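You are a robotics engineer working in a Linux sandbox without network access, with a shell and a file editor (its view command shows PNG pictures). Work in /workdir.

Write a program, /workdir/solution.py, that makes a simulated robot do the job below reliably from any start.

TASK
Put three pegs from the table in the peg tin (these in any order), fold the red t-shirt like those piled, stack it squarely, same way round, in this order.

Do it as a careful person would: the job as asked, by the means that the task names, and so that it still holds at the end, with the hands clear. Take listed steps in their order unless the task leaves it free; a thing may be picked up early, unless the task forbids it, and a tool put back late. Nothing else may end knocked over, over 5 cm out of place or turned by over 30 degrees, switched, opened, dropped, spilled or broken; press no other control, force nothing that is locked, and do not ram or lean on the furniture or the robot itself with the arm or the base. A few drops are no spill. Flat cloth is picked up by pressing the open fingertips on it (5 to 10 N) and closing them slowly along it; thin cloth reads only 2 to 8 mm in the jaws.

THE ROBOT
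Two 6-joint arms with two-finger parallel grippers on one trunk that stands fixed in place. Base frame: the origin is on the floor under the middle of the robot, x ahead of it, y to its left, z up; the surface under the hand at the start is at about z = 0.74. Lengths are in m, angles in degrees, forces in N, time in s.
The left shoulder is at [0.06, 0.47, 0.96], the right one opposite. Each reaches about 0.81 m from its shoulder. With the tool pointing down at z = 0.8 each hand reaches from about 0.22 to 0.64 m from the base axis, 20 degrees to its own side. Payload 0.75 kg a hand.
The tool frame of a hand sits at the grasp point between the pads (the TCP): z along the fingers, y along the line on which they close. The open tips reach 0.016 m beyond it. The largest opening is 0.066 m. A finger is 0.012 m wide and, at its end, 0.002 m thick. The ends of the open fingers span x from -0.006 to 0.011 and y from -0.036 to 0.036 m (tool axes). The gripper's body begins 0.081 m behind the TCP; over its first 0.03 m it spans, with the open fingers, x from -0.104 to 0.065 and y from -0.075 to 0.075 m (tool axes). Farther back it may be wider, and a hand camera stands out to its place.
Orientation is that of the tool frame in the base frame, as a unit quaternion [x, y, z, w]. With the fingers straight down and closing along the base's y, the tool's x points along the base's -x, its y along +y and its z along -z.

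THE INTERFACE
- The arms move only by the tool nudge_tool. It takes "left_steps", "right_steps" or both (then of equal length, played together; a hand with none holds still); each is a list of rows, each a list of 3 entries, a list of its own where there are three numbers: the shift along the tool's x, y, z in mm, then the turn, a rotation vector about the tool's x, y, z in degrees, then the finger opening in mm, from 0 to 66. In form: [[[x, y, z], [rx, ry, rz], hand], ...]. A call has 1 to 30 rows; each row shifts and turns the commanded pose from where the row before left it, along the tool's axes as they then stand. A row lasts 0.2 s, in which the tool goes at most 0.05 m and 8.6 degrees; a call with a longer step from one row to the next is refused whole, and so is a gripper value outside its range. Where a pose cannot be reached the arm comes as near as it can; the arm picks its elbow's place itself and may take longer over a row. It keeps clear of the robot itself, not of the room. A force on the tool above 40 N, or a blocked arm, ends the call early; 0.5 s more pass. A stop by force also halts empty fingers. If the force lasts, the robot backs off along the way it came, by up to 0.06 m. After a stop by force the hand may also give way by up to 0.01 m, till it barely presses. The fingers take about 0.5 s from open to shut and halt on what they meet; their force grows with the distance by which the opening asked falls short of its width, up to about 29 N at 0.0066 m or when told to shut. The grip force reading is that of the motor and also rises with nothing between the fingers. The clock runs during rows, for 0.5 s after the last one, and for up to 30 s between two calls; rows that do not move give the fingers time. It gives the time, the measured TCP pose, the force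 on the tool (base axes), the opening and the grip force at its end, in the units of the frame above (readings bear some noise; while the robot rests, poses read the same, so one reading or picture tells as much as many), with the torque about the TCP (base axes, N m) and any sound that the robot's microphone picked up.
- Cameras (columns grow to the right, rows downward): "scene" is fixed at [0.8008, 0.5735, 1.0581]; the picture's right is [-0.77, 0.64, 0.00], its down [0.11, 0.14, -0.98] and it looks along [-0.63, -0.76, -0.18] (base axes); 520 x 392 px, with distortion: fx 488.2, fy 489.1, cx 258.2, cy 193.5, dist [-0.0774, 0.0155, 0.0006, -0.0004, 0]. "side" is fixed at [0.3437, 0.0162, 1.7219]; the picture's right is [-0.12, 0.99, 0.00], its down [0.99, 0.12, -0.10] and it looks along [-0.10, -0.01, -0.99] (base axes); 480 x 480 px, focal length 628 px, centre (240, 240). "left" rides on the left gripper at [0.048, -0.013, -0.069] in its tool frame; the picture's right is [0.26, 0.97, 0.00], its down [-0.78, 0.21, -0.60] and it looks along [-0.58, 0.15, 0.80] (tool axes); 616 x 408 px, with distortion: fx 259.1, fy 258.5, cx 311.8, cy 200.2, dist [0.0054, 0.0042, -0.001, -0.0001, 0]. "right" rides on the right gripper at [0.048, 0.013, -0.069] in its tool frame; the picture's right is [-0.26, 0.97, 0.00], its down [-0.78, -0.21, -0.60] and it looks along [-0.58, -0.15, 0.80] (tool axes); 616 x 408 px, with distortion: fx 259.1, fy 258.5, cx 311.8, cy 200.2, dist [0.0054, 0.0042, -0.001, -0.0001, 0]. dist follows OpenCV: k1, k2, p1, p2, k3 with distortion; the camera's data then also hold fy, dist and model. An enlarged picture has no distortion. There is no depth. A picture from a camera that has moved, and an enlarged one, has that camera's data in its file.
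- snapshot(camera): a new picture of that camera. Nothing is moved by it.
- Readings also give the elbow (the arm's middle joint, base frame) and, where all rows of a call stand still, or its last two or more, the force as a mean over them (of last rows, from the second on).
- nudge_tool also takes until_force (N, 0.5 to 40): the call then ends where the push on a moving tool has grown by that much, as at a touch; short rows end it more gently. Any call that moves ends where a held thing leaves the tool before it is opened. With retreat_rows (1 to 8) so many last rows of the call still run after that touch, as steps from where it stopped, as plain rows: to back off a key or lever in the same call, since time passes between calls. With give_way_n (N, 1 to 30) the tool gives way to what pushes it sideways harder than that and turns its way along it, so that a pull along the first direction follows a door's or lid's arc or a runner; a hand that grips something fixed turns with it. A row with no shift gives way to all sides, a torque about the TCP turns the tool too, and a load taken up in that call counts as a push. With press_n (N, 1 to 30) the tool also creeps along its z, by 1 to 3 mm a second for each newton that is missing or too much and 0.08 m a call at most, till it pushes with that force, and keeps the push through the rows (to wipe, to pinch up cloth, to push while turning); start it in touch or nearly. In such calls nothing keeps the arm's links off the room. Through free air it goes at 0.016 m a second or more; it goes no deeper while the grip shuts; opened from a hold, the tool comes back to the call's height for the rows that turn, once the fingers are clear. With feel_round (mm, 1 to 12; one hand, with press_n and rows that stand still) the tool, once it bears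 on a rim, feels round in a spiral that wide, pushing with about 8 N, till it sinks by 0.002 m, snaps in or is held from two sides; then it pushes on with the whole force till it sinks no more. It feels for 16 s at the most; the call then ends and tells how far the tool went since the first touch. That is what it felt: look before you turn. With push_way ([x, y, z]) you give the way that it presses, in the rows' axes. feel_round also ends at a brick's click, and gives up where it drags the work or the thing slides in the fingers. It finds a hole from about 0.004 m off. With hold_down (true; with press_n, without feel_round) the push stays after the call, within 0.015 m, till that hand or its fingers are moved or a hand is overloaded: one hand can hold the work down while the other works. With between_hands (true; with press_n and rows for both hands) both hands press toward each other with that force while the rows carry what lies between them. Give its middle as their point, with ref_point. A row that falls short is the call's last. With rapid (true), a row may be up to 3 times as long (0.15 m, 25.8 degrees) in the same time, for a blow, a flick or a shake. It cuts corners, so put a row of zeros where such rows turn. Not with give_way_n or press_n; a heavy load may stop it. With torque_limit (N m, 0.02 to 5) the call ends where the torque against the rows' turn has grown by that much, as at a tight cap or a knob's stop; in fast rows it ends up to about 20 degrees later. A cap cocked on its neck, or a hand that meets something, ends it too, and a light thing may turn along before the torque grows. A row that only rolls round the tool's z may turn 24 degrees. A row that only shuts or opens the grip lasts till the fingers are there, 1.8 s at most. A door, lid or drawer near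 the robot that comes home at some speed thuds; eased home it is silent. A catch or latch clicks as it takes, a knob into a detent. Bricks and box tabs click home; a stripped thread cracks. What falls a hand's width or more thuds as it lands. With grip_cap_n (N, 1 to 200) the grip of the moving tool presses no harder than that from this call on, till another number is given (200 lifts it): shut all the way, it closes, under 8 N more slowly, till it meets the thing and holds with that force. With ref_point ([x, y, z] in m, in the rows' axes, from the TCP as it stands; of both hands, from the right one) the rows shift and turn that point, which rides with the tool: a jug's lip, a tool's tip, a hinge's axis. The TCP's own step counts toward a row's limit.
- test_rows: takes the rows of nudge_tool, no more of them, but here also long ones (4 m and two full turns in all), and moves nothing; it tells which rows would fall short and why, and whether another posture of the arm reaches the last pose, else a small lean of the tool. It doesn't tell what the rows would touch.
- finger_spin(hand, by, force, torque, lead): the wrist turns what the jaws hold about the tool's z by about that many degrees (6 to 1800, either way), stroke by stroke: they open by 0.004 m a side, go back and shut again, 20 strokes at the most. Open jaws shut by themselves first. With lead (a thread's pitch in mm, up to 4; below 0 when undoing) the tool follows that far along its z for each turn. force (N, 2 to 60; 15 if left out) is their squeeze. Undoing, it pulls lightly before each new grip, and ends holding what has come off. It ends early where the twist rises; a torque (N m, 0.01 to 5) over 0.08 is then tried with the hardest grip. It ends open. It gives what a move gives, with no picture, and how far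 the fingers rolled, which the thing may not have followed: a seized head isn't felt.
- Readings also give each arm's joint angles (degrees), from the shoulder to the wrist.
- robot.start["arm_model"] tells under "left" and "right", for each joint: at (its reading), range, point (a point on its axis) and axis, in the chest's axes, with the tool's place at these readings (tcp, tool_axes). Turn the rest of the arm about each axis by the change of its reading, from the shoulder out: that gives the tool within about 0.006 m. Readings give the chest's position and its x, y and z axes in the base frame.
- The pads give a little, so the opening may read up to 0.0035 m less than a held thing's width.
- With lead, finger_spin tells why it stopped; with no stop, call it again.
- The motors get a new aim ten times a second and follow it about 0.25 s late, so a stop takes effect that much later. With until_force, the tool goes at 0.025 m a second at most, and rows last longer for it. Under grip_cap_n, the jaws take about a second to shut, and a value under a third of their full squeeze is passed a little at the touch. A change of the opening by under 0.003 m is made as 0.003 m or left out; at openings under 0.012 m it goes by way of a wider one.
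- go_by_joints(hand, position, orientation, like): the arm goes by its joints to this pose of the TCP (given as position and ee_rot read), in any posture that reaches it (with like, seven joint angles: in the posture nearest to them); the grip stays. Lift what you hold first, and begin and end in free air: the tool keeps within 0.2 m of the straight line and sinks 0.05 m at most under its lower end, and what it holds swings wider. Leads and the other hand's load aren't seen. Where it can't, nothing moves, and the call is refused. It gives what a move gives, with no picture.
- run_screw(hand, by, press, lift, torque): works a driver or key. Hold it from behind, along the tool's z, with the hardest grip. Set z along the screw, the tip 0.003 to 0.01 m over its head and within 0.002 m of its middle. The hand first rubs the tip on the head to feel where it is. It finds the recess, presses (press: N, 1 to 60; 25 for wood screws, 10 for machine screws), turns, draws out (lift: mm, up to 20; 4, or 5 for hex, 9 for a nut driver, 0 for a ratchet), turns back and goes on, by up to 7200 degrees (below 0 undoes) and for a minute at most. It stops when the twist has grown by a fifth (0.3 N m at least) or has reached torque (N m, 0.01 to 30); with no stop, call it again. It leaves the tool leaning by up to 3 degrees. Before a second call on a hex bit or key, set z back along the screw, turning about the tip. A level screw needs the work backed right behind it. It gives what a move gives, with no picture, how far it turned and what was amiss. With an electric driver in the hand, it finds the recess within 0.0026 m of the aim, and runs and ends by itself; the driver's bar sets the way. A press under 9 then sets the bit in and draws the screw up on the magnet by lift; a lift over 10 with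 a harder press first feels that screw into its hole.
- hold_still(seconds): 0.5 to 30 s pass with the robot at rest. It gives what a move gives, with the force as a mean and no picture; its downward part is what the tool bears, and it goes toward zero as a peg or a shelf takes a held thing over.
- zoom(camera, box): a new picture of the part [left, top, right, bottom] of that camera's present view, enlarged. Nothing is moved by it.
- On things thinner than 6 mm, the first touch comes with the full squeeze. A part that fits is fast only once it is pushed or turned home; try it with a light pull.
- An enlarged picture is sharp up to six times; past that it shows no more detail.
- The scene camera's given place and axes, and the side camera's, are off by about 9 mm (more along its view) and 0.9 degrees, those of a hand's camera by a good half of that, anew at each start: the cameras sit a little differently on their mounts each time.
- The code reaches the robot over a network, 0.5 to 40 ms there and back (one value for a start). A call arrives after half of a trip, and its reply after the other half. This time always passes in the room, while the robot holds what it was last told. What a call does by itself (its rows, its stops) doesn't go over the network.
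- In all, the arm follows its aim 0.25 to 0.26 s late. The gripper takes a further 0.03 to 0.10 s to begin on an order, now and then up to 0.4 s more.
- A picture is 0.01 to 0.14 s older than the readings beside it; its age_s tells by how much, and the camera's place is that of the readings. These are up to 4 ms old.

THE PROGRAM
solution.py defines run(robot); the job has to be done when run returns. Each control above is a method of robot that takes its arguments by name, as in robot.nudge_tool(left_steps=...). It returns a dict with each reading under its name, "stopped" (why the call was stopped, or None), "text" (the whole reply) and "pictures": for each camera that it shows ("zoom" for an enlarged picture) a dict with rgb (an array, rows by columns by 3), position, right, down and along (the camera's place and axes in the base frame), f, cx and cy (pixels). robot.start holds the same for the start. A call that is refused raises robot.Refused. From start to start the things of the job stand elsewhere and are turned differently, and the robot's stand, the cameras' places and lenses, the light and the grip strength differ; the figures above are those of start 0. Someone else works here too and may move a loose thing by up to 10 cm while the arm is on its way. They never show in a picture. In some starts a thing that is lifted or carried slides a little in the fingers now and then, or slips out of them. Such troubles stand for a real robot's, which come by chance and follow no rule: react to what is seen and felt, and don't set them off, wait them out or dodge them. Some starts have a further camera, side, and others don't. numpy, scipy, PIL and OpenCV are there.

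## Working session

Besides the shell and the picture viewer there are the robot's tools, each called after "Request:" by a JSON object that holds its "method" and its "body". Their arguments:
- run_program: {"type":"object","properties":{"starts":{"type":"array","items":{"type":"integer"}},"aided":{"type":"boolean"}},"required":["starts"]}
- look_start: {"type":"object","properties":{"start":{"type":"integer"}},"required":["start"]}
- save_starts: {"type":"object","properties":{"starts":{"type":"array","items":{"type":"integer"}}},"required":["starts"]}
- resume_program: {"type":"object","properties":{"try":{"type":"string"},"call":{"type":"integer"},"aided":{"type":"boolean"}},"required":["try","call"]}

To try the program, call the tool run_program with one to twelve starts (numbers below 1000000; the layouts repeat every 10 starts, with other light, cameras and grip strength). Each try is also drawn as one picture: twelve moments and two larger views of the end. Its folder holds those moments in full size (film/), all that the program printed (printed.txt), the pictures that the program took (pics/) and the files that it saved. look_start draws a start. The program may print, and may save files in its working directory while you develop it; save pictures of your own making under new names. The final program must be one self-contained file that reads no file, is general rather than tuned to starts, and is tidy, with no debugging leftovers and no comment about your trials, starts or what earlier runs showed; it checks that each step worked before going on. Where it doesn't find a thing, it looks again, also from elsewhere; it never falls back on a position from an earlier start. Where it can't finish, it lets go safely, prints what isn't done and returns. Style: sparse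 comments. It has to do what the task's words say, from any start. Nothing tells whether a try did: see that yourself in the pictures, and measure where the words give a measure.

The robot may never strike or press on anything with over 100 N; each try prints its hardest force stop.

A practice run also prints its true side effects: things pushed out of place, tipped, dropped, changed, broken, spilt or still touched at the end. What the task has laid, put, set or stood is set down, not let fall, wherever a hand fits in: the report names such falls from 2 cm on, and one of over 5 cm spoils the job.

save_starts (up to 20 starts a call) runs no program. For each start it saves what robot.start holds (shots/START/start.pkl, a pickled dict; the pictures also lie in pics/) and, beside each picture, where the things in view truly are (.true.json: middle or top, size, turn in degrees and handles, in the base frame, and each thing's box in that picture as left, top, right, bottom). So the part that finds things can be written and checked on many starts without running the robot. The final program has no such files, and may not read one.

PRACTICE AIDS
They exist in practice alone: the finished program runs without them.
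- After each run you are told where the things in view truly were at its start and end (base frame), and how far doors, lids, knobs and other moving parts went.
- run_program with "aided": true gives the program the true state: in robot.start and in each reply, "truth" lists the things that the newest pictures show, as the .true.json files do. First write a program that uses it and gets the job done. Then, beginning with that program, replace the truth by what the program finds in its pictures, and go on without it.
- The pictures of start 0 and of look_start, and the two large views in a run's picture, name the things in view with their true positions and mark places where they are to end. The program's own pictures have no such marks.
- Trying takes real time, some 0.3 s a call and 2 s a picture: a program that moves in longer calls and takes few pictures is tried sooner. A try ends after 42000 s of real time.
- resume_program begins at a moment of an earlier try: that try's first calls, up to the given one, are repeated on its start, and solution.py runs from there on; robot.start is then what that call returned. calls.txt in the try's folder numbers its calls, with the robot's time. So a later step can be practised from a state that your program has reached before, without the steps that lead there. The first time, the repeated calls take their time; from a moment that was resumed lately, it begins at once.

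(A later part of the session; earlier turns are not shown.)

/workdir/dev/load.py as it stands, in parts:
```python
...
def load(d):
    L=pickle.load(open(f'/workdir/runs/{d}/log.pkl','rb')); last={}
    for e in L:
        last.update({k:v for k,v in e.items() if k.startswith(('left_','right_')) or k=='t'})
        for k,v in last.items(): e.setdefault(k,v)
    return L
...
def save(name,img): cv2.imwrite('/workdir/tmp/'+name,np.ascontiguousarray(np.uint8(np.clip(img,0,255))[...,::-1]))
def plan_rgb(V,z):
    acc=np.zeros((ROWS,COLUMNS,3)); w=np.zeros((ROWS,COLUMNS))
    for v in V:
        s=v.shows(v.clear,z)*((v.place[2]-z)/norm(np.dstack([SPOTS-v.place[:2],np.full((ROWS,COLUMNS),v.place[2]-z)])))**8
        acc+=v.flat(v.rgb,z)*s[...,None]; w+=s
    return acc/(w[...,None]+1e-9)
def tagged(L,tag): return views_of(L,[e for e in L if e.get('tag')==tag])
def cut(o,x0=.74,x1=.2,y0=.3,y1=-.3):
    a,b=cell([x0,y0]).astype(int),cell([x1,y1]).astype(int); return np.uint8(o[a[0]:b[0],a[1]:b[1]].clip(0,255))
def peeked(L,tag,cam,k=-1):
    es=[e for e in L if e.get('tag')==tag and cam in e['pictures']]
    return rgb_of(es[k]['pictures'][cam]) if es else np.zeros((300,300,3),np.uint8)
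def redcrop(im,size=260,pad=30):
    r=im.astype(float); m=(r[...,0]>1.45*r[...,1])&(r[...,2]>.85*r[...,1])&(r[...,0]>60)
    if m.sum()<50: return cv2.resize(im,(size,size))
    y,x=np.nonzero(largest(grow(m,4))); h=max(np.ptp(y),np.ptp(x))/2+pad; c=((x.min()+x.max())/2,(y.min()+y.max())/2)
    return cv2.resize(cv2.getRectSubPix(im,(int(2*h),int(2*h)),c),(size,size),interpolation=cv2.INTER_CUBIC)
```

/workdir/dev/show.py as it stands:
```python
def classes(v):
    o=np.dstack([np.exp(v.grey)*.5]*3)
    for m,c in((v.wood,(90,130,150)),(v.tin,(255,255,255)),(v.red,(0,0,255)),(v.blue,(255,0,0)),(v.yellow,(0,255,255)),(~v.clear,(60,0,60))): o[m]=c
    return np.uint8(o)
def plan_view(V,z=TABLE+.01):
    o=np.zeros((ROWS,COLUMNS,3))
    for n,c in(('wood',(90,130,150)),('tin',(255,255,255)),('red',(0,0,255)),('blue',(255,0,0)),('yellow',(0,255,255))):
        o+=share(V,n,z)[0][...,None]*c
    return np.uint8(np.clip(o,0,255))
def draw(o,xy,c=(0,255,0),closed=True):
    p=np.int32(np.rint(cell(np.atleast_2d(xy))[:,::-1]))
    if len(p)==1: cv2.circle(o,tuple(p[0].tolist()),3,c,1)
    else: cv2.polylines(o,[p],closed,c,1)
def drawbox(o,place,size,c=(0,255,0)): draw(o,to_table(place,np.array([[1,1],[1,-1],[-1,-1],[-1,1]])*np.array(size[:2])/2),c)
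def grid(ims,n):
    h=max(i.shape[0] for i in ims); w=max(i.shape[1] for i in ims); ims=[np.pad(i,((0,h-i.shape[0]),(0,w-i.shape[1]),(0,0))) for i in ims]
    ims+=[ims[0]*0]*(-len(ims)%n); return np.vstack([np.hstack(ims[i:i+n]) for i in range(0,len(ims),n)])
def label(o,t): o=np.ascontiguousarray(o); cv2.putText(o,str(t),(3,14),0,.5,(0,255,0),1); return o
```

```bash
cd /workdir; cat src/a_core.py src/e_run.py; cat dev/spy.py dev/load.py dev/stages.py dev/exp13.py
```

```text
"""Puts the pegs in the tin, then folds the red t-shirt and stacks it on the pile.

A pose is [x, y, z, yaw, lean_x, lean_y] of the point between the fingertips. With yaw 0 the
fingers close along y; the lean (degrees) is the way they point off the vertical.
A place is [x, y, angle] of a thing on the table.
"""
from itertools import combinations

import cv2
import numpy as np
from scipy import ndimage
from scipy.optimize import minimize
from scipy.spatial.distance import cdist
from scipy.spatial.transform import Rotation

HANDS = ("left", "right")
SIDE = {"left": 1, "right": -1}
TABLE = 0.74
TIP = np.array([0.002, 0.0, 0.016])
DOWN = np.diag([-1.0, 1.0, -1.0])
UP = np.array([0.0, 0.0, 1.0, 0.0, 0.0, 0.0])
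OPEN = 66.0
BASE_EDGE = 0.245


class GiveUp(Exception):
    pass


def norm(v):
    return np.linalg.norm(v, axis=-1)


def unit(v):
    return v / norm(v)


def way(degrees):
    return np.stack([np.cos(np.radians(degrees)), np.sin(np.radians(degrees))], -1)


def bearing(v):
    return np.degrees(np.arctan2(v[..., 1], v[..., 0]))


def wrap(angle, about=0.0, period=360.0):
    return (angle - about + period / 2) % period - period / 2 + about


def spin(vector):
    return cv2.Rodrigues(np.asarray(vector, float))[0]


def to_table(place, points):
    c, s = way(place[2])
    return np.asarray(points, float) @ [[c, s], [-s, c]] + place[:2]


def to_thing(place, points):
    c, s = way(place[2])
    return (np.asarray(points, float) - place[:2]) @ [[c, -s], [s, c]]


def pose(xy, z, yaw, lean=0.0, toward=None):
    return np.r_[xy[0], xy[1], z, yaw, lean * way(yaw if toward is None else toward)]


def raised(p, z):
    return np.r_[p[:2], z, p[3:]]


def frame(p):
    """The TCP and the tool's axes for a pose."""
    axes = spin(np.radians([p[5], -p[4], 0])) @ spin([0, 0, np.radians(p[3])]) @ DOWN
    return p[:3] - axes @ TIP, axes


def base_lean(p):
    """How far ahead a hand may lean at that pose before its body meets the robot's base."""
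    room = p[0] - BASE_EDGE - 0.015 * abs(way(p[3])[1]) + 0.35 * max(p[2] - 0.75, 0) + max(p[2] - 0.87, 0)
    return np.degrees(np.arcsin(np.clip(room / 0.1, -0.6, 1)))


def hand_gap(first, second):
    """The gap between the bodies of two hands at these poses."""
    rail = np.mgrid[-0.03:0.03:3j, -0.075:0.075:7j, -0.14:-0.08:3j].reshape(3, -1)
    cameras = np.mgrid[-0.104:0.065:8j, -0.025:0.025:3j, -0.14:-0.08:3j].reshape(3, -1)
    return cdist(*(tcp + np.c_[rail, cameras].T @ axes.T for tcp, axes in (frame(first), frame(second)))).min()


# ---------------------------------------------------------------- arms

class Arm:
    """An arm's geometry, with the offsets of its six joints and of its camera's mount."""

    def __init__(self, name, start):
        model = start["arm_model"][name]
        points = np.array(model["point"])
        self.shoulder = points[1] + start["chest position"]
        self.upper = norm(points[3] - points[1])
        self.fore = norm(points[5] - points[3])
        self.hand = norm(model["tcp"] - points[5])
        self.offsets = np.zeros(12)

    def heading(self, xy):
        return bearing(np.asarray(xy)[..., :2] - self.shoulder[:2])

    def radius(self, xy):
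        return norm(np.asarray(xy)[..., :2] - self.shoulder[:2])

    def joints(self, tcp, axes):
        """A point on each joint's axis, and the axes."""
        wrist = tcp - self.hand * axes[:, 2]
        reach = wrist - self.shoulder
        across = unit(np.cross([0, 0, 1], reach))
        cosine = (self.upper ** 2 + reach @ reach - self.fore ** 2) / (2 * self.upper * norm(reach))
        elbow = self.shoulder + self.upper * spin(-across * np.arccos(min(cosine, 1))) @ unit(reach)
        fore = unit(wrist - elbow)
        bend = np.cross(fore, axes[:, 2])
        bend = unit(bend * np.sign(bend @ across) + 0.02 * across)
        return (np.array([self.shoulder, self.shoulder, elbow, wrist, wrist, wrist]),
                np.array([[0, 0, 1], across, across, fore, bend, axes[:, 2]]))

    def bend(self, tcp, axes, sign=1):
        """The turn and shift that take the hand from as read to as it is (or back, with -1)."""
        turn, shift = np.eye(3), np.zeros(3)
        for point, axis, angle in zip(*self.joints(tcp, axes), sign * self.offsets):
            step = spin(axis * angle)
            turn, shift = turn @ step, turn @ (point - step @ point) + shift
        return turn, shift

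    def command(self, p):
        tcp, axes = frame(p)
        turn, shift = self.bend(tcp, axes, -1)
        return turn @ tcp + shift, turn @ axes

    def true_pose(self, tcp, axes):
        turn, shift = self.bend(tcp, axes)
        tcp, axes = turn @ tcp + shift, turn @ axes
        lean = np.degrees(np.arccos(min(-axes[2, 2], 1))) * way(bearing(axes[:, 2]))
        upright = spin(np.radians([-lean[1], lean[0], 0])) @ axes
        yaw = wrap(bearing(-upright[:, 0]), self.heading(tcp - self.hand * axes[:, 2]))
        return np.r_[tcp + axes @ TIP, yaw, lean]

    def reaches(self, p, margin=0.008):
        tcp, axes = self.command(p)
        (_, _, elbow, wrist, _, _), (_, _, _, fore, bend, along) = self.joints(tcp, axes)
        return (norm(wrist - self.shoulder) < self.upper + self.fore - 0.002 - margin
                and elbow[2] - self.shoulder[2] > self.upper * np.cos(np.radians(79))
                and fore @ along > np.cos(np.radians(122))
                and bend @ axes[:, 1] > np.cos(np.radians(166))
                and abs(p[3] - self.heading(wrist)) < 170)

    def leaning(self, xy, z, yaw, least=0, most=46, toward=None):
        """The most upright pose there that is in reach, or None."""
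        poses = (pose(xy, z, yaw, lean, toward) for lean in range(int(least), most, 2))
        return next((p for p in poses if self.reaches(p - 0.012 * UP, 0.014)), None)

    def eased(self, p):
        """The pose, leant and drawn in as far as is needed to reach it and to keep off the robot's base."""
        p, out = np.r_[p[:4], min(p[4], base_lean(p)), p[5]], way(self.heading(p))
        leant = (p + np.r_[-short * out, 0, 0, lean * out]
                 for short in (0, 0.006, 0.012, 0.02, 0.03) for lean in range(0, 90, 2))
        return next((q for q in leant if self.reaches(q)), p)

    def stance(self, wish, slack=0):
        """The pose in reach that is most like the one wished for, with the fingertips nearly level."""
        turn, ahead, aside = np.mgrid[-slack:slack + 1:10, -48:49:3, -30:31:3].reshape(3, -1)
        yaw = wish[3] + turn
        lean = ahead[:, None] * way(yaw) + aside[:, None] * way(yaw + 90)
        poses = np.c_[np.tile(wish[:3], (len(yaw), 1)), yaw, lean]
        wrists = wish[:2] - 0.2 * np.radians(lean)
        for k in np.argsort(0.4 * abs(turn) + norm(lean - wish[4:]) + 1.5 * abs(aside), kind="stable"):
            if (self.radius(wrists[k]) < self.upper + self.fore + 0.01 and lean[k, 0] <= base_lean(poses[k])
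                    and self.reaches(poses[k] - 0.01 * UP, 0.012)):
                return poses[k]
        return self.eased(wish)


def leg(poses=None, grip=None, speed=0.22, rows=1):
    """A part of a move: the poses and openings to end with, by hand."""
    return poses or {}, grip or {}, speed, rows


class Body:
    """Moves the hands between true poses and takes their pictures."""

    def __init__(self, robot):
        self.robot = robot
        self.now = robot.start
        self.arm = {h: Arm(h, robot.start) for h in HANDS}
        self.sent = {h: self.reading(h) for h in HANDS}
        self.grip = {h: OPEN for h in HANDS}

    def reading(self, hand):
        return (np.array(self.now[hand + "_position"]),
                Rotation.from_quat(self.now[hand + "_ee_rot"]).as_matrix())

    def at(self, hand):
        return self.arm[hand].true_pose(*self.reading(hand))

    def aim(self, hand):
        return self.arm[hand].true_pose(*self.sent[hand])

    def width(self, hand):
        return self.now[hand + "_gripper_width"]

    def lag(self, hand):
        """What must be added to a pose to make up for the joints' friction, going on as last moved."""
        return np.r_[np.clip((self.aim(hand) - self.at(hand))[:3], -0.025, 0.025), 0, 0, 0]

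    def plan(self, legs, stride=1):
        """For each hand that moves, its rows, each with the command that it ends at."""
        hands = [h for h in HANDS if any(h in poses or h in grip for poses, grip, _, _ in legs)]
        aim = {h: self.aim(h) for h in hands}
        sent, opening = dict(self.sent), dict(self.grip)
        plan = {h: [] for h in hands}
        for poses, grip, speed, count in legs:
            goal = {h: self.arm[h].eased(poses[h]) if h in poses else aim[h] for h in hands}
            for h in hands:
                change = goal[h] - aim[h]
                count = max(count, norm(change[:3]) / (0.2 * speed * stride))
                count = max(count, norm(change[3:]) / (7.8 * stride))
            count = int(np.ceil(count))
            for h in hands:
                widths = np.linspace(opening[h], grip.get(h, opening[h]), count + 1)
                for p, width in zip(np.linspace(aim[h], goal[h], count + 1)[1:], widths[1:]):
                    (was, axes), (tcp, new) = sent[h], self.arm[h].command(p)
                    shift = 1000 * (tcp - was) @ axes
                    turn = np.degrees(Rotation.from_matrix(axes.T @ new).as_rotvec())
                    if stride == 1:
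                        shift *= min(1, 49.5 / (norm(shift) + 1e-9))
                        turn *= min(1, 8.5 / (norm(turn) + 1e-9))
                    sent[h] = was + axes @ shift / 1000, axes @ spin(np.radians(turn))
                    plan[h].append(([shift.tolist(), turn.tolist(), float(width)], sent[h]))
                aim[h], opening[h] = goal[h], widths[-1]
        return plan

    def can(self, *legs):
        rows = {h + "_steps": [row for row, _ in rows][:30] for h, rows in self.plan(legs, 4).items()}
        try:
            return "fall short" not in self.robot.test_rows(**rows)["text"]
        except self.robot.Refused:
            return False

    def move(self, *legs, **options):
        """Plays the legs; False if the move was stopped or fell short."""
        plan = self.plan(legs)
        for first in range(0, len(next(iter(plan.values()))), 30):
            part = {h: rows[first:first + 30] for h, rows in plan.items()}
            try:
                self.now = self.robot.nudge_tool(
                    **{h + "_steps": [row for row, _ in rows] for h, rows in part.items()}, **options)
            except self.robot.Refused:
                return False
            arrived = not self.now["stopped"] and "out of reach" not in self.now["text"]
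            for h, rows in part.items():
                (_, _, self.grip[h]), self.sent[h] = rows[-1]
                (tcp, axes), (aim, wanted) = self.reading(h), self.sent[h]
                arrived &= norm(tcp - aim) < 0.06 and np.trace(axes.T @ wanted) > 2.97
            if not arrived:
                for h in part:
                    self.sent[h] = self.reading(h)
                    if self.width(h) > 0.025:
                        self.grip[h] = min(1000 * self.width(h), OPEN)
                return False
        return True

    def detour(self, starts, goals):
        """Poses to go by where the hands would else pass too near each other, or None."""
        pairs = np.linspace([starts[h] for h in HANDS], [goals[h] for h in HANDS], 9)[1:-1]
        left, right = min(pairs, key=lambda pair: hand_gap(*pair))
        if hand_gap(left, right) > 0.04:
            return None
        for gap in np.arange(0.015, 0.1, 0.015):
            apart = np.r_[gap * unit((left - right)[:2]), 0, 0, 0, 0]
            if hand_gap(left + apart, right - apart) > 0.06:
                break
        return {"left": left + apart, "right": right - apart}

    def travel(self, poses, grip=None, height=TABLE + 0.1):
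        """Goes to the poses, keeping the fingertips above that height on the way."""
        starts = {h: raised(self.aim(h), max(height * (h in poses), self.aim(h)[2])) for h in HANDS}
        goals = {h: raised(p, max(height, p[2])) for h, p in poses.items()}
        legs = []
        if any(self.aim(h)[2] < height - 0.01 for h in poses):
            legs.append(leg({h: starts[h] for h in poses}))
        via = self.detour(starts, {**starts, **goals})
        if via:
            legs.append(leg(via))
        legs.append(leg({**starts, **goals} if via else goals, grip))
        if any(p[2] < height for p in poses.values()):
            legs.append(leg(poses))
        return self.move(*legs)

    def look(self, hands=HANDS):
        return [View(self.robot.snapshot(camera=h)["pictures"][h], self.arm[h], self.reading(h))
                for h in hands]




# ---------------------------------------------------------------- the job

def work(room, undone):
    room.survey()
    if not room.stow_pegs():
        raise GiveUp("a peg couldn't be taken")
    undone.pop(0)
    folder = Folder(room)
    folder.make_room()
    folder.spread()
    folder.fold()
    undone.pop(0)
    room.seek_pile()
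    if room.slide_pile(folder.beside, np.array([0.02, 0.008, 8]), folder.cloth.mask) > 4:
        raise GiveUp("the pile couldn't be brought within both hands' reach")
    for _ in range(2):
        if folder.stack():
            break
        folder.see(TABLE + 0.01, 0.7)
    over = folder.see_stack()
    if over.min() < -0.025 or over.max() > 0.015:
        raise GiveUp("the shirt doesn't lie squarely on the pile")
    undone.pop(0)


def run(robot):
    room = Room(robot)
    undone = ["pegs in the tin", "shirt folded", "shirt stacked"]
    try:
        work(room, undone)
    except GiveUp as reason:
        print(f"Stopped: {reason}.")
    for name, put_back in (("pile back in its place", room.return_pile), ("tin back in its place", room.return_tin)):
        try:
            if not put_back():
                undone.append(name)
        except GiveUp:
            undone.append(name)
    room.body.travel({h: pose((0.3, 0.2 * SIDE[h]), 1.05, 0) for h in HANDS}, dict.fromkeys(HANDS, OPEN))
    print("Not done: " + ", ".join(undone) + "." if undone else "Done.")


# dev only: records every call
import pickle as _pk, time as _tm, traceback as _tb, sys as _sys
_LOG=[]; _TXT=[]; _T0=_tm.time(); _G={'spy':None,'stage':'','n':0}
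class _Late(BaseException): pass
def _fmt(x):
    if isinstance(x,(np.ndarray,float)): return str(np.round(x,3).tolist())
    if isinstance(x,dict): return '{'+', '.join(f'{k}:{_fmt(v)}' for k,v in x.items())+'}'
    if isinstance(x,(tuple,list)): return '('+' '.join(map(_fmt,x))+')'
    return str(x)
def say(*a):
    _TXT.append(' '.join(map(_fmt,a)))
    with open('log.txt','a') as f: f.write(_TXT[-1]+'\n')
def _dump(): _pk.dump(_LOG,open('log.pkl','wb'))
def _who():
    return '<'.join([f.name for f in _tb.extract_stack()[::-1] if f.name not in('_who','call','move','look','<listcomp>','<dictcomp>','travel','can','run','_run','_w','look_from')][:3])
class Spy:
    def __init__(s,r):
        s.r=r; s.Refused=r.Refused; s.start=r.start; s.n=0; s.body=None; s.truth={}; s.note(r.start,'start',{})
    def note(s,o,name,kw):
        e={k:v for k,v in o.items() if k!='pictures'}; e.update(n=s.n,call=name,who=_who(),kw=kw,pictures={})
        for c,p in (o.get('pictures') or {}).items():
            e['pictures'][c]=dict(p,rgb=None,jpg=cv2.imencode('.jpg',p['rgb'],[cv2.IMWRITE_JPEG_QUALITY,97,cv2.IMWRITE_JPEG_SAMPLING_FACTOR,cv2.IMWRITE_JPEG_SAMPLING_FACTOR_444])[1])
        if s.body: e['offsets']={h:a.offsets.copy() for h,a in s.body.arm.items()}
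        for t in o.get('truth') or []: s.truth[t['name']]=t
        _LOG.append(e)
    def __getattr__(s,name):
        def call(**kw):
            if _tm.time()-_T0>LIMIT: raise _Late()
            try: o=getattr(s.r,name)(**kw)
            except s.r.Refused as x: say('REFUSED',name,_who(),x); raise
            s.n+=1; s.note(o,name,kw)
            if name=='test_rows' and 'fall short' in o['text']: say(f'#{s.n}',_who(),o['text'][:150].replace('\n',' '))
            return o
        return call
def peek(tag,cams=('side','scene')):
    spy=_G['spy']
    for c in cams:
        if c in spy.start['pictures']: spy.snapshot(camera=c); _LOG[-1]['tag']=tag
    t=spy.truth.get('red t-shirt')
    if t: say('   PEEK',tag,{k:v for k,v in t.items() if k not in('name','corners')})
def _wrap(cls,name,after=None,before=None):
    f=getattr(cls,name)
    def _w(self,*a,**k):
        n=len(_LOG); t=_tm.process_time()
        if before: before(self,a,k)
        r=f(self,*a,**k)
        if after: after(self,a,k,r,n)
        return r
    setattr(cls,name,_w)
_mv=Body.move
def move(body,*legs,**kw):
    spy=_G['spy']; spy.body=body; who=_who()
    plan=body.plan(legs); goal={h:body.arm[h].true_pose(*r[-1][1]) for h,r in plan.items()}
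    ok=_mv(body,*legs,**kw); o=body.now
    say(f"#{spy.n} {who} rows {len(next(iter(plan.values())))} t {o['t']} real {_tm.time()-_T0:.0f}",'' if ok else f"FAILED {o['stopped']}",*[f"\n     {h[0]} {np.round(g[:3],3).tolist()} {np.round(g[3:]).tolist()} e {np.round((body.at(h)-g)[:3]*1e3).tolist()} F {o[h+'_force']} w {o[h+'_gripper_width']*1e3:.1f}" for h,g in goal.items()])
    first=who.split('<')[0]
    if first in('lay','stack','lay_over'):
        _G['n']+=1; peek(f"{_G['stage']}>{first}{_G['n']}",('scene',))
    if any(k in who for k in CLOSE) and first in('pinch','put_down','let_go','stack'):
        for h in plan: spy.snapshot(camera=h); _LOG[-1]['close']=(_G['stage'],who)
    return ok
Body.move=move
def _seen(self,a,k,r,n):
    _G['k']=_G.get('k',0)+1; _G['n']=0
    tag=_G['stage']=f"{_G['k']}"+'.'+_who().split('<')[1]
    for e in _LOG[n:]: e['tag']=tag
    say('SEE',tag,'' if r is None else r,'place',self.place,'pile',self.room.pile.place); peek(tag); _dump()
for _n in('see','see_heap','see_stack'): _wrap(Folder,_n,_seen)
_wrap(Cloth,'locate',lambda c,a,k,r,n:say('LOCATE',r,'misfit',c.misfit(r),'sleeves',c.sleeves(r),'up',c.face_up))
_wrap(Folder,'take',lambda c,a,k,r,n:say('TAKE',_who(),a,'->',r))
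_wrap(Room,'survey',lambda c,a,k,r,n:say('pile',c.pile.place,c.pile.length,c.pile.width,c.pile.z,'tin',c.tin,'pegs',*c.pegs))
_wrap(Room,'plan_push',lambda c,a,k,r,n:say('PUSH from',c.pile.place,'goal',a[0],'->',r and (r[0],r[1],r[2][0],r[2][-1])))
_run=run; LIMIT=9000; CLOSE=('stack',)
def run(robot):
    spy=_G['spy']=Spy(robot); S=IDS.get(round(float(robot.start['pictures']['scene']['position'][0]),4))
    try:
        variant(S); _run(spy)
        globals()['LIMIT']=1e9; n=len(_LOG); peek('end'); extra(S)
    except (Exception,_Late): say(_tb.format_exc()); print(_tb.format_exc()[-200:])
    _dump()
def variant(S): pass
def extra(S): pass
import pickle,glob,sys
exec(''.join(open(f).read() for f in sorted(glob.glob('/workdir/src/[a-y]_*.py'))))
exec(open('/workdir/dev/show.py').read())
def load(d):
    L=pickle.load(open(f'/workdir/runs/{d}/log.pkl','rb')); last={}
    for e in L:
        last.update({k:v for k,v in e.items() if k.startswith(('left_','right_')) or k=='t'})
        for k,v in last.items(): e.setdefault(k,v)
    return L
def rgb_of(p): return cv2.imdecode(p['jpg'],1) if p.get('rgb') is None else p['rgb']
def views_of(L,es):
    arms={h:Arm(h,L[0]) for h in HANDS}; out=[]
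    for e in es:
        for h in HANDS:
            if h in e['pictures']:
                if 'offsets' in e: arms[h].offsets=e['offsets'][h]
                p=dict(e['pictures'][h]); p['rgb']=rgb_of(p)
                v=View(p,arms[h],(np.array(e[h+'_position']),Rotation.from_quat(e[h+'_ee_rot']).as_matrix())); v.rgb=cv2.undistort(p['rgb'],v.lens,np.array(p.get('dist',[0.]*5))); v.e=e; v.hand=h; out.append(v)
    return out
def save(name,img): cv2.imwrite('/workdir/tmp/'+name,np.ascontiguousarray(np.uint8(np.clip(img,0,255))[...,::-1]))
def plan_rgb(V,z):
    acc=np.zeros((ROWS,COLUMNS,3)); w=np.zeros((ROWS,COLUMNS))
    for v in V:
        s=v.shows(v.clear,z)*((v.place[2]-z)/norm(np.dstack([SPOTS-v.place[:2],np.full((ROWS,COLUMNS),v.place[2]-z)])))**8
        acc+=v.flat(v.rgb,z)*s[...,None]; w+=s
    return acc/(w[...,None]+1e-9)
def tagged(L,tag): return views_of(L,[e for e in L if e.get('tag')==tag])
def cut(o,x0=.74,x1=.2,y0=.3,y1=-.3):
    a,b=cell([x0,y0]).astype(int),cell([x1,y1]).astype(int); return np.uint8(o[a[0]:b[0],a[1]:b[1]].clip(0,255))
def peeked(L,tag,cam,k=-1):
    es=[e for e in L if e.get('tag')==tag and cam in e['pictures']]
    return rgb_of(es[k]['pictures'][cam]) if es else np.zeros((300,300,3),np.uint8)
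def redcrop(im,size=260,pad=30):
    r=im.astype(float); m=(r[...,0]>1.45*r[...,1])&(r[...,2]>.85*r[...,1])&(r[...,0]>60)
    if m.sum()<50: return cv2.resize(im,(size,size))
    y,x=np.nonzero(largest(grow(m,4))); h=max(np.ptp(y),np.ptp(x))/2+pad; c=((x.min()+x.max())/2,(y.min()+y.max())/2)
    return cv2.resize(cv2.getRectSubPix(im,(int(2*h),int(2*h)),c),(size,size),interpolation=cv2.INTER_CUBIC)
exec(open('/workdir/dev/load.py').read())
# usage: RUN starts pattern cols [size]   (pattern = regex on view tags)
import re
run,starts,pat,cols=sys.argv[1],sys.argv[2].split(','),sys.argv[3],int(sys.argv[4]); size=int(sys.argv[5]) if len(sys.argv)>5 else 250; ims=[]
for s in starts:
    L=load(f'{run}_start{s}')
    tags=[t for t in dict.fromkeys(e['tag'] for e in L if e.get('tag') and 'right' in e['pictures']) if re.search(pat,t)]
    for tag in tags:
        V=tagged(L,tag)
        if V[0].e['who'].startswith('see_stack'):
            t=[t for e in L if e['n']<=V[-1].e['n'] for t in e.get('truth') or [] if 'yellow' in t['name']][-1]; c=t['centre']
            o=np.uint8(plan_rgb(V,.795)); drawbox(o,np.r_[c[:2],t['yaw']+90],(.229,.189)); o=cut(o,c[0]+.18,c[0]-.18,c[1]+.18,c[1]-.18)
        else: o=cut(plan_rgb(V,.746),y0=.29,y1=-.25)
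        ims.append(label(cv2.resize(o,(size,size),interpolation=cv2.INTER_CUBIC),f'{s} {tag}'))
    if len(sys.argv)<7: ims+=[np.zeros((size,size,3),np.uint8)]*(-len(ims)%cols)
save('a.png',grid(ims,cols))
def variant(S):
    y5=dict(WAY=5,BITE=.026,DRAG=-.03,INSET=.016)
    N=lambda a,b,c:dict(NARROWER=dict(sleeve=a,hem=b,rest=c))
    V={0:{},
       1:dict(y5),
       2:dict(SHORT=.018,BITE=.03,SHOULDER=.15),
       3:dict(y5,PARTS=('sleeve',),SHOULDER=.15),
       4:dict(BITE=.044,TOE=0,DRAG=.025),
       5:dict(y5,TOE=0,**N(.011,.018,.018)),
       6:dict(SHORT=.018,INSET=.028,UP_HEM=.018,**N(.003,.005,.008)),
       7:dict(y5,PARTS=('sleeve',),DRAG=-.02,**N(.011,.018,.018)),
       8:dict(SHORT=.01,BITE=.036,DRAG=0,UP_HEM=.04,SHOULDER=.15),
       9:dict(y5,DRAG=-.04,INSET=.012,BITE=.02),
       10:dict(SHORT=.038,BITE=.048,INSET=.016),
       11:dict(SHORT=.02,BITE=.04,TOE=12,SHOULDER=.142,**N(.009,.009,.012))}[(S or 0)%20%12]
    globals().update(V); say('VARIANT',S,V)
```

```bash
cd /workdir; cat src/c_pegs.py
```

```text
# ---------------------------------------------------------------- the table's things

TOUR = [{"left": (0.26, 0.15, 1.07, 0, -8), "right": (0.26, -0.15, 1.07, 0, -8)},
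        {"left": (0.33, 0.28, 1.00, -65, 0), "right": (0.30, -0.42, 1.04, 0, -15)},
        {"left": (0.47, 0.16, 1.00, -90, 5), "right": (0.46, -0.36, 1.03, 60, 0)},
        {"left": (0.42, 0.12, 0.95, -30, 0), "right": (0.40, -0.20, 1.00, -45, 0)},
        {"left": (0.30, 0.24, 1.08, -30, -12), "right": (0.42, -0.26, 1.03, 15, -18)}]
OVERVIEW = {"left": (0.27, 0.11, 1.07, 0, -8), "right": (0.27, -0.23, 1.07, 0, -8)}


class Room:
    """The robot and what it knows of the table."""

    def __init__(self, robot):
        self.body = Body(robot)
        self.table = self.pile = self.pile_home = self.tin = self.tin_view = self.tin_home = None
        self.pegs = []

    def survey(self):
        body = self.body
        body.move(leg(grip=dict.fromkeys(HANDS, OPEN), rows=2))
        views = body.look()
        for shift in (0, 0.06, -0.03):
            for stop in TOUR:
                body.move(leg({h: pose((x + shift, y), z - abs(shift), yaw, lean)
                               for h, (x, y, z, yaw, lean) in stop.items()}, dict.fromkeys(HANDS, OPEN)))
                views += body.look()
            if calibrate(list(body.arm.values()), views):
                self.table = find_table(views)
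                self.pile = find_pile(views, self.table)
                self.tin = find_tin(views, self.table)
                if self.pile is not None and self.tin is not None:
                    self.pegs = find_pegs(views, self.tin, self.free())
                    return
            views = views[-4:]
        raise GiveUp("the tin and the pile weren't found")

    def free(self):
        return self.table & ~grow(self.pile.mask, 9)

    def lookout(self, hand, xy, turn=0.0):
        """A pose from which the hand's camera sees that spot between the open fingers."""
        arm = self.body.arm[hand]
        yaw = arm.heading(xy) + turn
        for back in np.arange(0.1, 0.6, 0.03):
            lean = np.clip(np.degrees(np.arctan2(back, 0.33)) - 32, -15, 20)
            p = pose(xy[:2] - back * way(yaw), TABLE + 0.28, yaw, lean)
            p[0] = max(p[0], 0.25)
            if arm.reaches(p):
                break
        return p

    def stand_by(self, xy):
        """A pose for the left hand from which it watches the right one work."""
        place = np.array([0.3 + 0.4 * max(xy[0] - 0.3, 0), max(xy[1] + 0.3, 0.17)])
        return pose(place, TABLE + 0.3, bearing(xy[:2] - place), 0)

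    def look_from(self, poses):
        self.body.travel(poses, {h: OPEN for h in poses if self.body.grip[h] > 0})
        return self.body.look()

    def update_tin(self, views):
        tin = find_tin(views, self.table & (norm(SPOTS - self.tin[:2]) < 0.16))
        if tin is not None:
            self.tin = np.r_[tin[:2], wrap(tin[2], self.tin[2], 180)]
        return tin is not None

    def seek_tin(self):
        views = []
        for turn in (0, -40, 40):
            before = self.tin
            views += self.look_from({"right": self.lookout("right", self.tin, turn), "left": self.stand_by(self.tin)})
            self.tin_view = views[-2]
            if self.update_tin(views) and (norm(self.tin[:2] - before[:2]) < 0.02 or turn):
                return views
        self.survey()
        return views

    # ------------------------------------------------------------ pegs

    def stow_pegs(self, count=3):
        self.seek_tin()
        spare = max(len(self.pegs) - count, 0)
        slots, missed, checked = [], [], False
        for _ in range(6 * count):
            if not self.pegs or len(slots) >= count and len(self.pegs) <= spare:
                if checked:
                    break
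                self.seek_pegs(thorough=len(slots) < count)
                checked = True
                continue
            peg = min(self.pegs, key=lambda p: (sum(norm(p[:2] - m[:2]) < 0.03 for m in missed),
                                                -self.finger_room(p), norm(p[:2] - self.tin[:2])))
            self.pegs = [p for p in self.pegs if p is not peg]
            held, checked = self.pick_peg(peg, self.peg_slot(slots)[0]), False
            if held is None or not self.place_peg(held, slots):
                missed.append(peg)
                self.seek_pegs()
                self.pegs = [p for p in self.pegs if sum(norm(p[:2] - m[:2]) < 0.03 for m in missed) < 4]
        return len(slots) >= count and len(self.pegs) <= spare or checked and not self.pegs and bool(missed)

    def seek_pegs(self, thorough=False):
        views = self.seek_tin()
        for stop in TOUR if thorough else [OVERVIEW]:
            views += self.look_from({h: pose((x, y), z, yaw, lean) for h, (x, y, z, yaw, lean) in stop.items()})
        self.pegs = find_pegs(views, self.tin, self.free())

    def finger_room(self, peg):
        fingers = to_table(peg, [[0, 0.02], [0, -0.02]])
        gaps = [-box_depth(to_thing(p, fingers), *PEG[:2]).max() for p in self.pegs if p is not peg]
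        return min(gaps + [-box_depth(to_thing(self.tin, fingers), *TIN[:2]).max() - 0.01, 0.015])

    def peg_slot(self, taken):
        """The best pose to let a peg go in, and its place in the tin, beside those taken."""
        arm, inner = self.body.arm["right"], TIN[:2] - 0.01
        body = lattice(PEG[0], PEG[1], 0.018)
        best = -np.inf, None, None
        for angle in range(0, 360, 15):
            yaw = wrap(self.tin[2] + angle)
            least = arm.leaning(self.tin[:2] - 0.02 * way(yaw), TIN_FLOOR + 0.01, yaw)
            if least is None or abs(wrap(yaw - arm.heading(self.tin))) > 100:
                continue
            for xy in lattice(0.048, 0.048, 0.008):
                slot = np.r_[xy, angle]
                points = to_table(slot, body)
                score = min(box_depth(points, *inner).min(), 0.012)
                for other in taken:
                    score -= 0.3 * max(box_depth(to_thing(other, points), *PEG[:2]).max() + 0.004, 0)
                    score -= 0.3 * max(0.022 - norm(other[:2] - xy), 0)
                if len(taken) < 2:
                    score += 0.15 * min(abs(to_thing(slot, [0, 0])[1]), 0.021)
                if score < best[0]:
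                    continue
                p = arm.leaning(to_table(self.tin, xy), TIN_FLOOR + 0.01, yaw, norm(least[4:]))
                if p is not None:
                    lean = norm(p[4:])
                    back = 0.028 * np.tan(np.radians(lean)) + 0.01
                    fingers = to_table(slot, [[-back, 0.024], [-back, -0.024], [0.01, 0.024], [0.01, -0.024]])
                    score += min(box_depth(fingers, *inner).min() - 0.004, 0) - 0.0002 * lean
                    if score > best[0]:
                        best = score, p, slot
        if best[1] is None:
            raise GiveUp("the tin is out of reach")
        return best[1:]

    def peg_grip(self, peg, lean):
        """A clear pose to take the peg in, leaning as nearly as may be as it will over the tin."""
        arm = self.body.arm["right"]
        yaw = wrap(peg[2], arm.heading(peg), 180)
        leans = [t * way(yaw) for t in (25, 15) if t < lean + 5] + [(0, 0)]
        for tilt in leans + [(-10, 0), (-20, 0), (-30, 0)]:
            p = np.r_[peg[:2], TABLE, yaw, tilt]
            p[4:] = arm.eased(p - [0.008, 0, 0, 0, 0, 0])[4:]
            p[2] += 0.005 + abs(to_thing([0, 0, yaw], p[4:])) @ [0.00014, 0.00022]
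            lower = p - [0.008, 0, 0.01, 0, 0, 0]
            if arm.reaches(p) and self.body.can(leg({"right": raised(lower, TABLE + 0.1)}), leg({"right": lower})):
                return p
        return None

    def pick_peg(self, peg, slot):
        """Takes the peg up; gives the lean that it is held with, or None."""
        body = self.body
        if body.aim("right")[2] < TABLE + 0.09:
            body.move(leg({"right": raised(body.aim("right"), TABLE + 0.1)}))
        grip = self.peg_grip(peg, norm(slot[4:]))
        if grip is None:
            return None
        body.travel({"right": raised(grip, TABLE + 0.06), "left": self.stand_by(self.tin)}, {"right": OPEN})
        seen = find_pegs(body.look(["right"]), self.tin, self.free(), peg)
        if not seen or abs(wrap(seen[0][2] - peg[2], 0, 180)) > 25:
            return None
        grip = np.r_[seen[0][:2], grip[2], wrap(seen[0][2], grip[3], 180), grip[4:]] + body.lag("right")
        arrived = body.move(leg({"right": grip + 0.024 * UP}, {"right": 36}, rows=2),
                            leg({"right": grip}, speed=0.05))
        if arrived and body.at("right")[2] < TABLE + 0.016:
            body.move(leg(grip={"right": 0}, rows=3), leg(rows=2), leg({"right": grip + 0.04 * UP}, speed=0.1))
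            if 0.009 < body.width("right") < 0.026:
                return grip[4:] @ way(grip[3])
            body.move(leg({"right": grip + 0.004 * UP}, speed=0.1))
        body.move(leg(grip={"right": 36}))
        return None

    def place_peg(self, lean, slots):
        body = self.body
        for _ in range(3):
            goal, slot = self.peg_slot(slots)
            droop = PEG[0] / 2 * np.sin(np.radians(abs(norm(goal[4:]) - lean)))
            over = raised(goal, TABLE + TIN[2] + 0.035 + droop)
            way_there = np.linspace(body.aim("right"), over, 20)
            blocked = ((box_depth(to_thing(self.tin, way_there[:, :2]), *TIN[:2]) > -0.075)
                       | (sample(distance_to(self.pile.mask), way_there[:, :2]) < 0.075))
            rise = way_there[max(blocked.argmax() - 1, 0)]
            low = max(body.aim("right")[2], TABLE + 0.04 + droop * blocked.argmax() / 20)
            body.move(leg({"right": raised(rise, low), "left": self.stand_by(self.tin)}),
                      leg({"right": raised(rise, over[2] + 0.01)}))
            if body.width("right") < 0.009 or tin_stays(self.tin_view, *body.look(["left"]), self.tin):
                break
            self.seek_tin()
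        else:
            goal, slot = self.peg_slot(slots)
            over = raised(goal, over[2])
        body.move(leg({"right": over + 0.01 * UP}), leg({"right": over - 0.012 * UP}))
        if body.width("right") < 0.009:
            body.move(leg(grip={"right": 36}))
            return False
        goal = goal + 0.7 * droop * UP + body.lag("right")
        body.move(leg({"right": goal}, speed=0.06))
        body.move(leg(grip={"right": 1000 * body.width("right") + 9}), leg(rows=1),
                  leg({"right": raised(goal, TABLE + 0.11)}, speed=0.12))
        slots.append(slot)
        return True

    # ------------------------------------------------------------ the tin

    def tin_room(self, taken):
        """For each spot, the gap that the tin would leave there to what is taken."""
        half = int(norm(TIN[:2]) / 2 / CELL) + 1
        offsets = CELL * np.moveaxis(np.mgrid[-half:half + 1, -half:half + 1], 0, -1)
        shape = box_depth(to_thing([0, 0, self.tin[2]], offsets), *TIN[:2], 0.012) > 0
        return distance_to(cv2.dilate(np.uint8(taken), np.uint8(shape)) > 0)

    def park_tin(self, area):
        """Slides the tin out of that area."""
        for _ in range(3):
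            self.seek_tin()
            room = self.tin_room(area)
            if sample(room, self.tin[None, :2])[0] > 0:
                return
            if self.tin_home is None:
                self.tin_home = self.tin
            cost = (norm(SPOTS - self.tin[:2]) + 3 * np.maximum(self.body.arm["right"].radius(SPOTS) - 0.66, 0)
                    + 30 * np.maximum(0.012 - room, 0)
                    + 10 * np.maximum(0.045 - self.tin_room(self.pile.mask), 0)
                    + 50 * np.maximum(0.02 - self.tin_room(~self.table), 0))
            self.slide_tin(np.r_[spot(np.unravel_index(cost.argmin(), cost.shape)), self.tin[2]], self.pile.mask)

    def return_tin(self):
        for _ in range(4):
            if self.tin_home is None:
                break
            views = self.seek_tin()
            turn = wrap(self.tin_home[2] - self.tin[2], 0, 180)
            if norm(self.tin[:2] - self.tin_home[:2]) < 0.02 and abs(turn) < 12:
                self.tin_home = None
            else:
                taken = self.pile.mask | outline(views, "red", self.table, TABLE + 0.02)
                self.slide_tin(np.r_[self.tin_home[:2], self.tin[2] + turn], taken)
        return self.tin_home is None

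    def slide_tin(self, goal, taken):
        body, arm = self.body, self.body.arm["right"]
        room = self.tin_room(taken)

        def route_cost(via):
            points = np.r_[np.linspace(self.tin[:2], via, 15), np.linspace(via, goal[:2], 15)]
            return (norm(via - self.tin[:2]) + norm(goal[:2] - via) + 0.1 * arm.radius(via)
                    + 20 * np.maximum(0.025 - sample(room, points), 0).mean())

        middle = (self.tin + goal) / 2
        route = [self.tin, np.r_[min(middle[:2] + lattice(0.24, 0.24, 0.02), key=route_cost), middle[2]], goal]
        grips = []
        for wall in (0, 90, 180, 270):
            out = TIN[wall % 180 // 90] / 2 - 0.002
            for along in (0, 0.015, -0.015, 0.03, -0.03):
                xy = to_table([0, 0, wall], [out, along])
                yaw = wrap(self.tin[2] + wall + 90, arm.heading(self.tin), 180) - self.tin[2]
                for lean in range(0, 42, 4):
                    poses = [pose(to_table(p, xy), TABLE + TIN[2] - 0.016, p[2] + yaw, lean) for p in route]
                    if all(arm.reaches(p) for p in poses):
                        grips.append((lean + 150 * abs(along), poses))
                        break
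        if not grips:
            raise GiveUp("the tin can't be reached to move it")
        first, via, last = min(grips, key=lambda g: g[0])[1]
        body.travel({"right": first + 0.04 * UP}, {"right": OPEN})
        before = self.tin
        if not tin_stays(self.tin_view, *body.look(["left"]), self.tin):
            return
        first = first + body.lag("right") + 0.004 * UP
        if body.move(leg({"right": first + 0.03 * UP}, {"right": 30}, rows=2), leg({"right": first}, speed=0.06)):
            body.move(leg(grip={"right": 0}, rows=3), leg(rows=2))
            if 0.001 < body.width("right") < 0.012:
                if body.move(leg({"right": via + 0.003 * UP}, speed=0.12), leg({"right": last + 0.003 * UP}, speed=0.12),
                             leg({"right": last})):
                    self.tin = goal
                else:
                    self.tin = np.r_[body.at("right")[:2] + before[:2] - first[:2], before[2]]
        body.move(leg(grip={"right": 24}), leg({"right": raised(body.aim("right"), TABLE + 0.1)}, speed=0.12))

    # ------------------------------------------------------------ the pile

    def seek_pile(self):
        """Looks where the pile stands now, by the outline of its top shirt."""
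        pile, views = self.pile, []
        for turn in (-35, 35, 0):
            views += self.look_from({"right": self.lookout("right", pile.place, turn), "left": self.stand_by(pile.place)})
            for colour, z in (("yellow", pile.z - 0.008), ("red", pile.z + 0.014)):
                mask = outline(views, colour, self.table & (norm(SPOTS - pile.place[:2]) < 0.28), z)
                if turn >= 0 and 0.6 < mask.sum() * CELL ** 2 / (pile.length * pile.width) < 1.5:
                    return pile.follow(Bundle(mask, z))
        raise GiveUp("the pile wasn't found again")

    def pile_lane(self, goal):
        """The area that the pile and the pushing hand take up on their way there."""
        corners = lattice(self.pile.length + 0.04, self.pile.width + 0.08, 0.05)
        points = np.concatenate([to_table(place, corners) for place in (self.pile.place, goal)])
        return filled(cv2.convexHull(np.float32(points))[:, 0])

    def pushes(self, places, step):
        """Pushes from the places, as rows of side, length and turn; where each ends; and its cost."""
        strokes = np.mgrid[0:360:90, step:0.37:step, -24:25:4].reshape(3, -1).T
        side, length, turn = strokes[abs(strokes[:, 2]) <= 220 * strokes[:, 1]].T
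        xy, angle = places[..., None, :2], places[..., None, 2]
        ends = np.concatenate([xy + length[:, None] * way(angle + side + turn / 2), (angle + turn)[..., None]], -1)
        depth = np.where(side % 180, self.pile.width, self.pile.length) / 2
        behind = xy - (depth + 0.03)[:, None] * way(angle + side)
        awkward = ((np.minimum(*(arm.radius(behind) for arm in self.body.arm.values())) > 0.59)
                   | (behind[..., 0] < BASE_EDGE) | (ends[..., 0] < BASE_EDGE + 0.4 * self.pile.length))
        return np.c_[side, length, turn], ends, 0.2 + length + 0.0003 * abs(turn) / length + 10 * awkward

    def push_poses(self, stroke, room):
        """A hand and its poses for that push, the first just short of the pile; None if neither can."""
        pile, (side, length, turn) = self.pile, stroke
        tips = np.array([-(pile.width if side % 180 else pile.length) / 2 - 0.009, -0.009 * np.radians(turn) / length])
        places = [np.r_[pile.place[:2] + t * length * way(pile.place[2] + side + t * turn / 2),
                        pile.place[2] + side + t * turn] for t in np.linspace(0, 1, 7)]
        taken = np.r_[to_thing([0, 0, side], lattice(pile.length, pile.width, 0.03)),
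                      lattice(0.03, 0.08, 0.015) + tips - [0.025, 0]]
        gaps = [sample(room, to_table(place, taken)).min() for place in places]
        if gaps[0] <= 0 or min(gaps) < min(0.008, gaps[0] - 0.002):
            return None
        route = [np.r_[to_table(place, tips - [0.02 * (k == 0), 0]), place[2]] for k, place in enumerate(places)]
        for lean in (22, 16, 28, 34, 10, 5, 0):
            for hand in HANDS[::-1]:
                arm = self.body.arm[hand]
                for roll in (0, 180):
                    roll = wrap(route[0][2] + roll, arm.heading(route[0])) - route[0][2]
                    poses = [pose(p, TABLE + 0.009, p[2] + roll, lean, p[2]) for p in route]
                    if all(arm.reaches(p) and p[4] <= base_lean(p) for p in poses):
                        return hand, poses
        return None

    def plan_push(self, goal, tolerance, room):
        """The first of one or two pushes that bring the pile nearer the goal: its end, hand and poses."""
        def miss(places):
            return 0.25 * np.maximum(norm((places - goal) / tolerance) - 0.6, 0)

        strokes, ends, cost = self.pushes(self.pile.place, 0.01)
        strokes, ends, cost = strokes[cost < 5], ends[cost < 5], cost[cost < 5]
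        _, later, more = self.pushes(ends, 0.02)
        cost += np.minimum(miss(ends), (more + miss(later)).min(1))
        for k in np.argsort(cost)[:150]:
            push = cost[k] < miss(self.pile.place) and self.push_poses(strokes[k], room)
            if push:
                return ends[k], *push
        return None

    def slide_pile(self, goal, tolerance, taken=False):
        """Pushes the pile to the goal with open fingertips; gives how many tolerances off it is left."""
        body, pile = self.body, self.pile
        room = distance_to(taken | (box_depth(to_thing(self.tin, SPOTS), *TIN[:2]) > 0))
        for _ in range(5):
            push = self.plan_push(goal, tolerance, room)
            if push is None:
                break
            if self.pile_home is None:
                self.pile_home = pile.place
            end, hand, poses = push
            other = HANDS[hand == "left"]
            body.travel({hand: poses[0] + 0.02 * UP, other: pose((0.3, 0.3 * SIDE[other]), 1.05, 0)},
                        {hand: OPEN}, TABLE + 0.12)
            body.move(leg({hand: poses[0] + body.lag(hand)}, speed=0.08))
            for part in (poses[1:2], poses[2:4], poses[4:]):
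                if not body.move(*[leg({hand: p + body.lag(hand)}, speed=0.1) for p in part]):
                    break
            here, back = body.aim(hand), np.r_[-0.02 * unit((poses[-1] - poses[-2])[:2]), 0.01, 0, 0, 0]
            body.move(leg({hand: here + back}, speed=0.1), leg({hand: here + 2 * back + 0.09 * UP}))
            pile.place = end
            self.seek_pile()
        return norm((pile.place - goal) / tolerance)

    def return_pile(self):
        return self.pile_home is None or self.slide_pile(self.pile_home, np.array([0.015, 0.015, 9])) < 2.5
```

```bash
cd /workdir; python dev/stages.py 013 21,23,25 'fold_side|work' 8 200 && echo ok; python - <<'E'
exec(open('/workdir/dev/load.py').read())
L=load('013_start21')
print(list(dict.fromkeys(e['tag'] for e in L if e.get('tag'))))
E
```

```text
ok
['1.spread', '2.open_heap', '3.open_heap', '3.open_heap>lay1', '3.open_heap>lay2', '4.spread', '4.spread>lay1', '4.spread>lay2', '5.spread', '5.spread>lay1', '5.spread>lay2', '6.spread', '6.spread>lay_over1', '7.fold_side', '7.fold_side>lay_over1', '8.fold_side', '8.fold_side>lay_over1', '9.fold_side', '9.fold_side>lay_over1', '10.fold_side', '10.fold_side>stack1', '10.fold_side>stack2', '11.work', 'end']
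```

View /workdir/tmp/a.png

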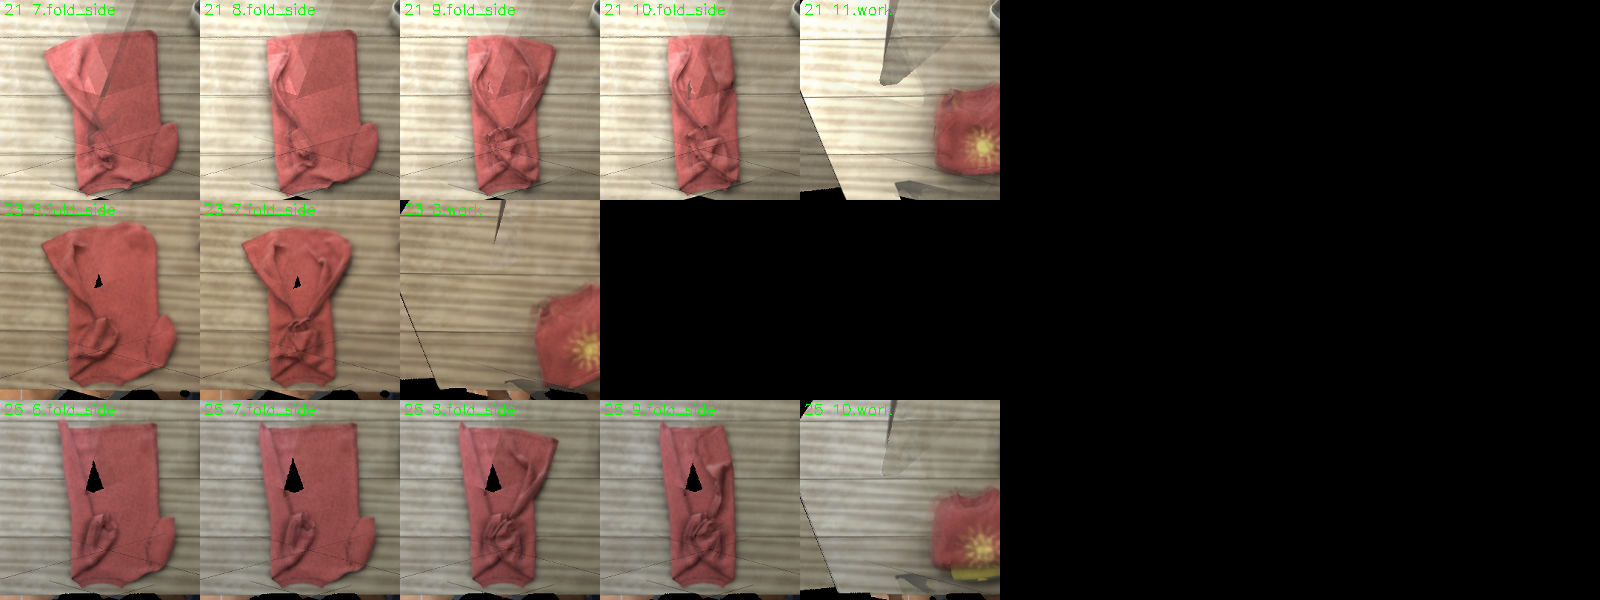

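```bash
cd /workdir; cat > tmp/x1.py <<'E'
exec(open('/workdir/dev/load.py').read())
ims=[]
for s in sys.argv[1].split(','):
    L=load(f'013_start{s}')
    tags=list(dict.fromkeys(e['tag'] for e in L if e.get('tag')))
    st=[t for t in tags if '>stack' in t]
    row=[]
    for t in st[-2:]+[[t for t in tags if t.endswith('work')][-1]]:
        row.append(label(redcrop(peeked(L,t,'scene'),300,20),f'{s} {t}'))
    t=[t for t in tags if t.endswith('work')][-1]
    row.append(label(redcrop(peeked(L,t,'side'),300,20),'side'))
    V=tagged(L,t)
    tr=[t for e in L if e['n']<=V[-1].e['n'] for t in e.get('truth') or [] if 'yellow' in t['name']][-1]; c=tr['centre']
    o=np.uint8(plan_rgb(V,.795)); drawbox(o,np.r_[c[:2],tr['yaw']+90],(.229,.189)); o=cut(o,c[0]+.18,c[0]-.18,c[1]+.18,c[1]-.18)
    row.append(cv2.resize(o,(300,300),interpolation=cv2.INTER_CUBIC))
    ims+=row
save('a.png',grid(ims,5))
E
python tmp/x1.py 21,23,25 && echo ok
```

```text
ok
```

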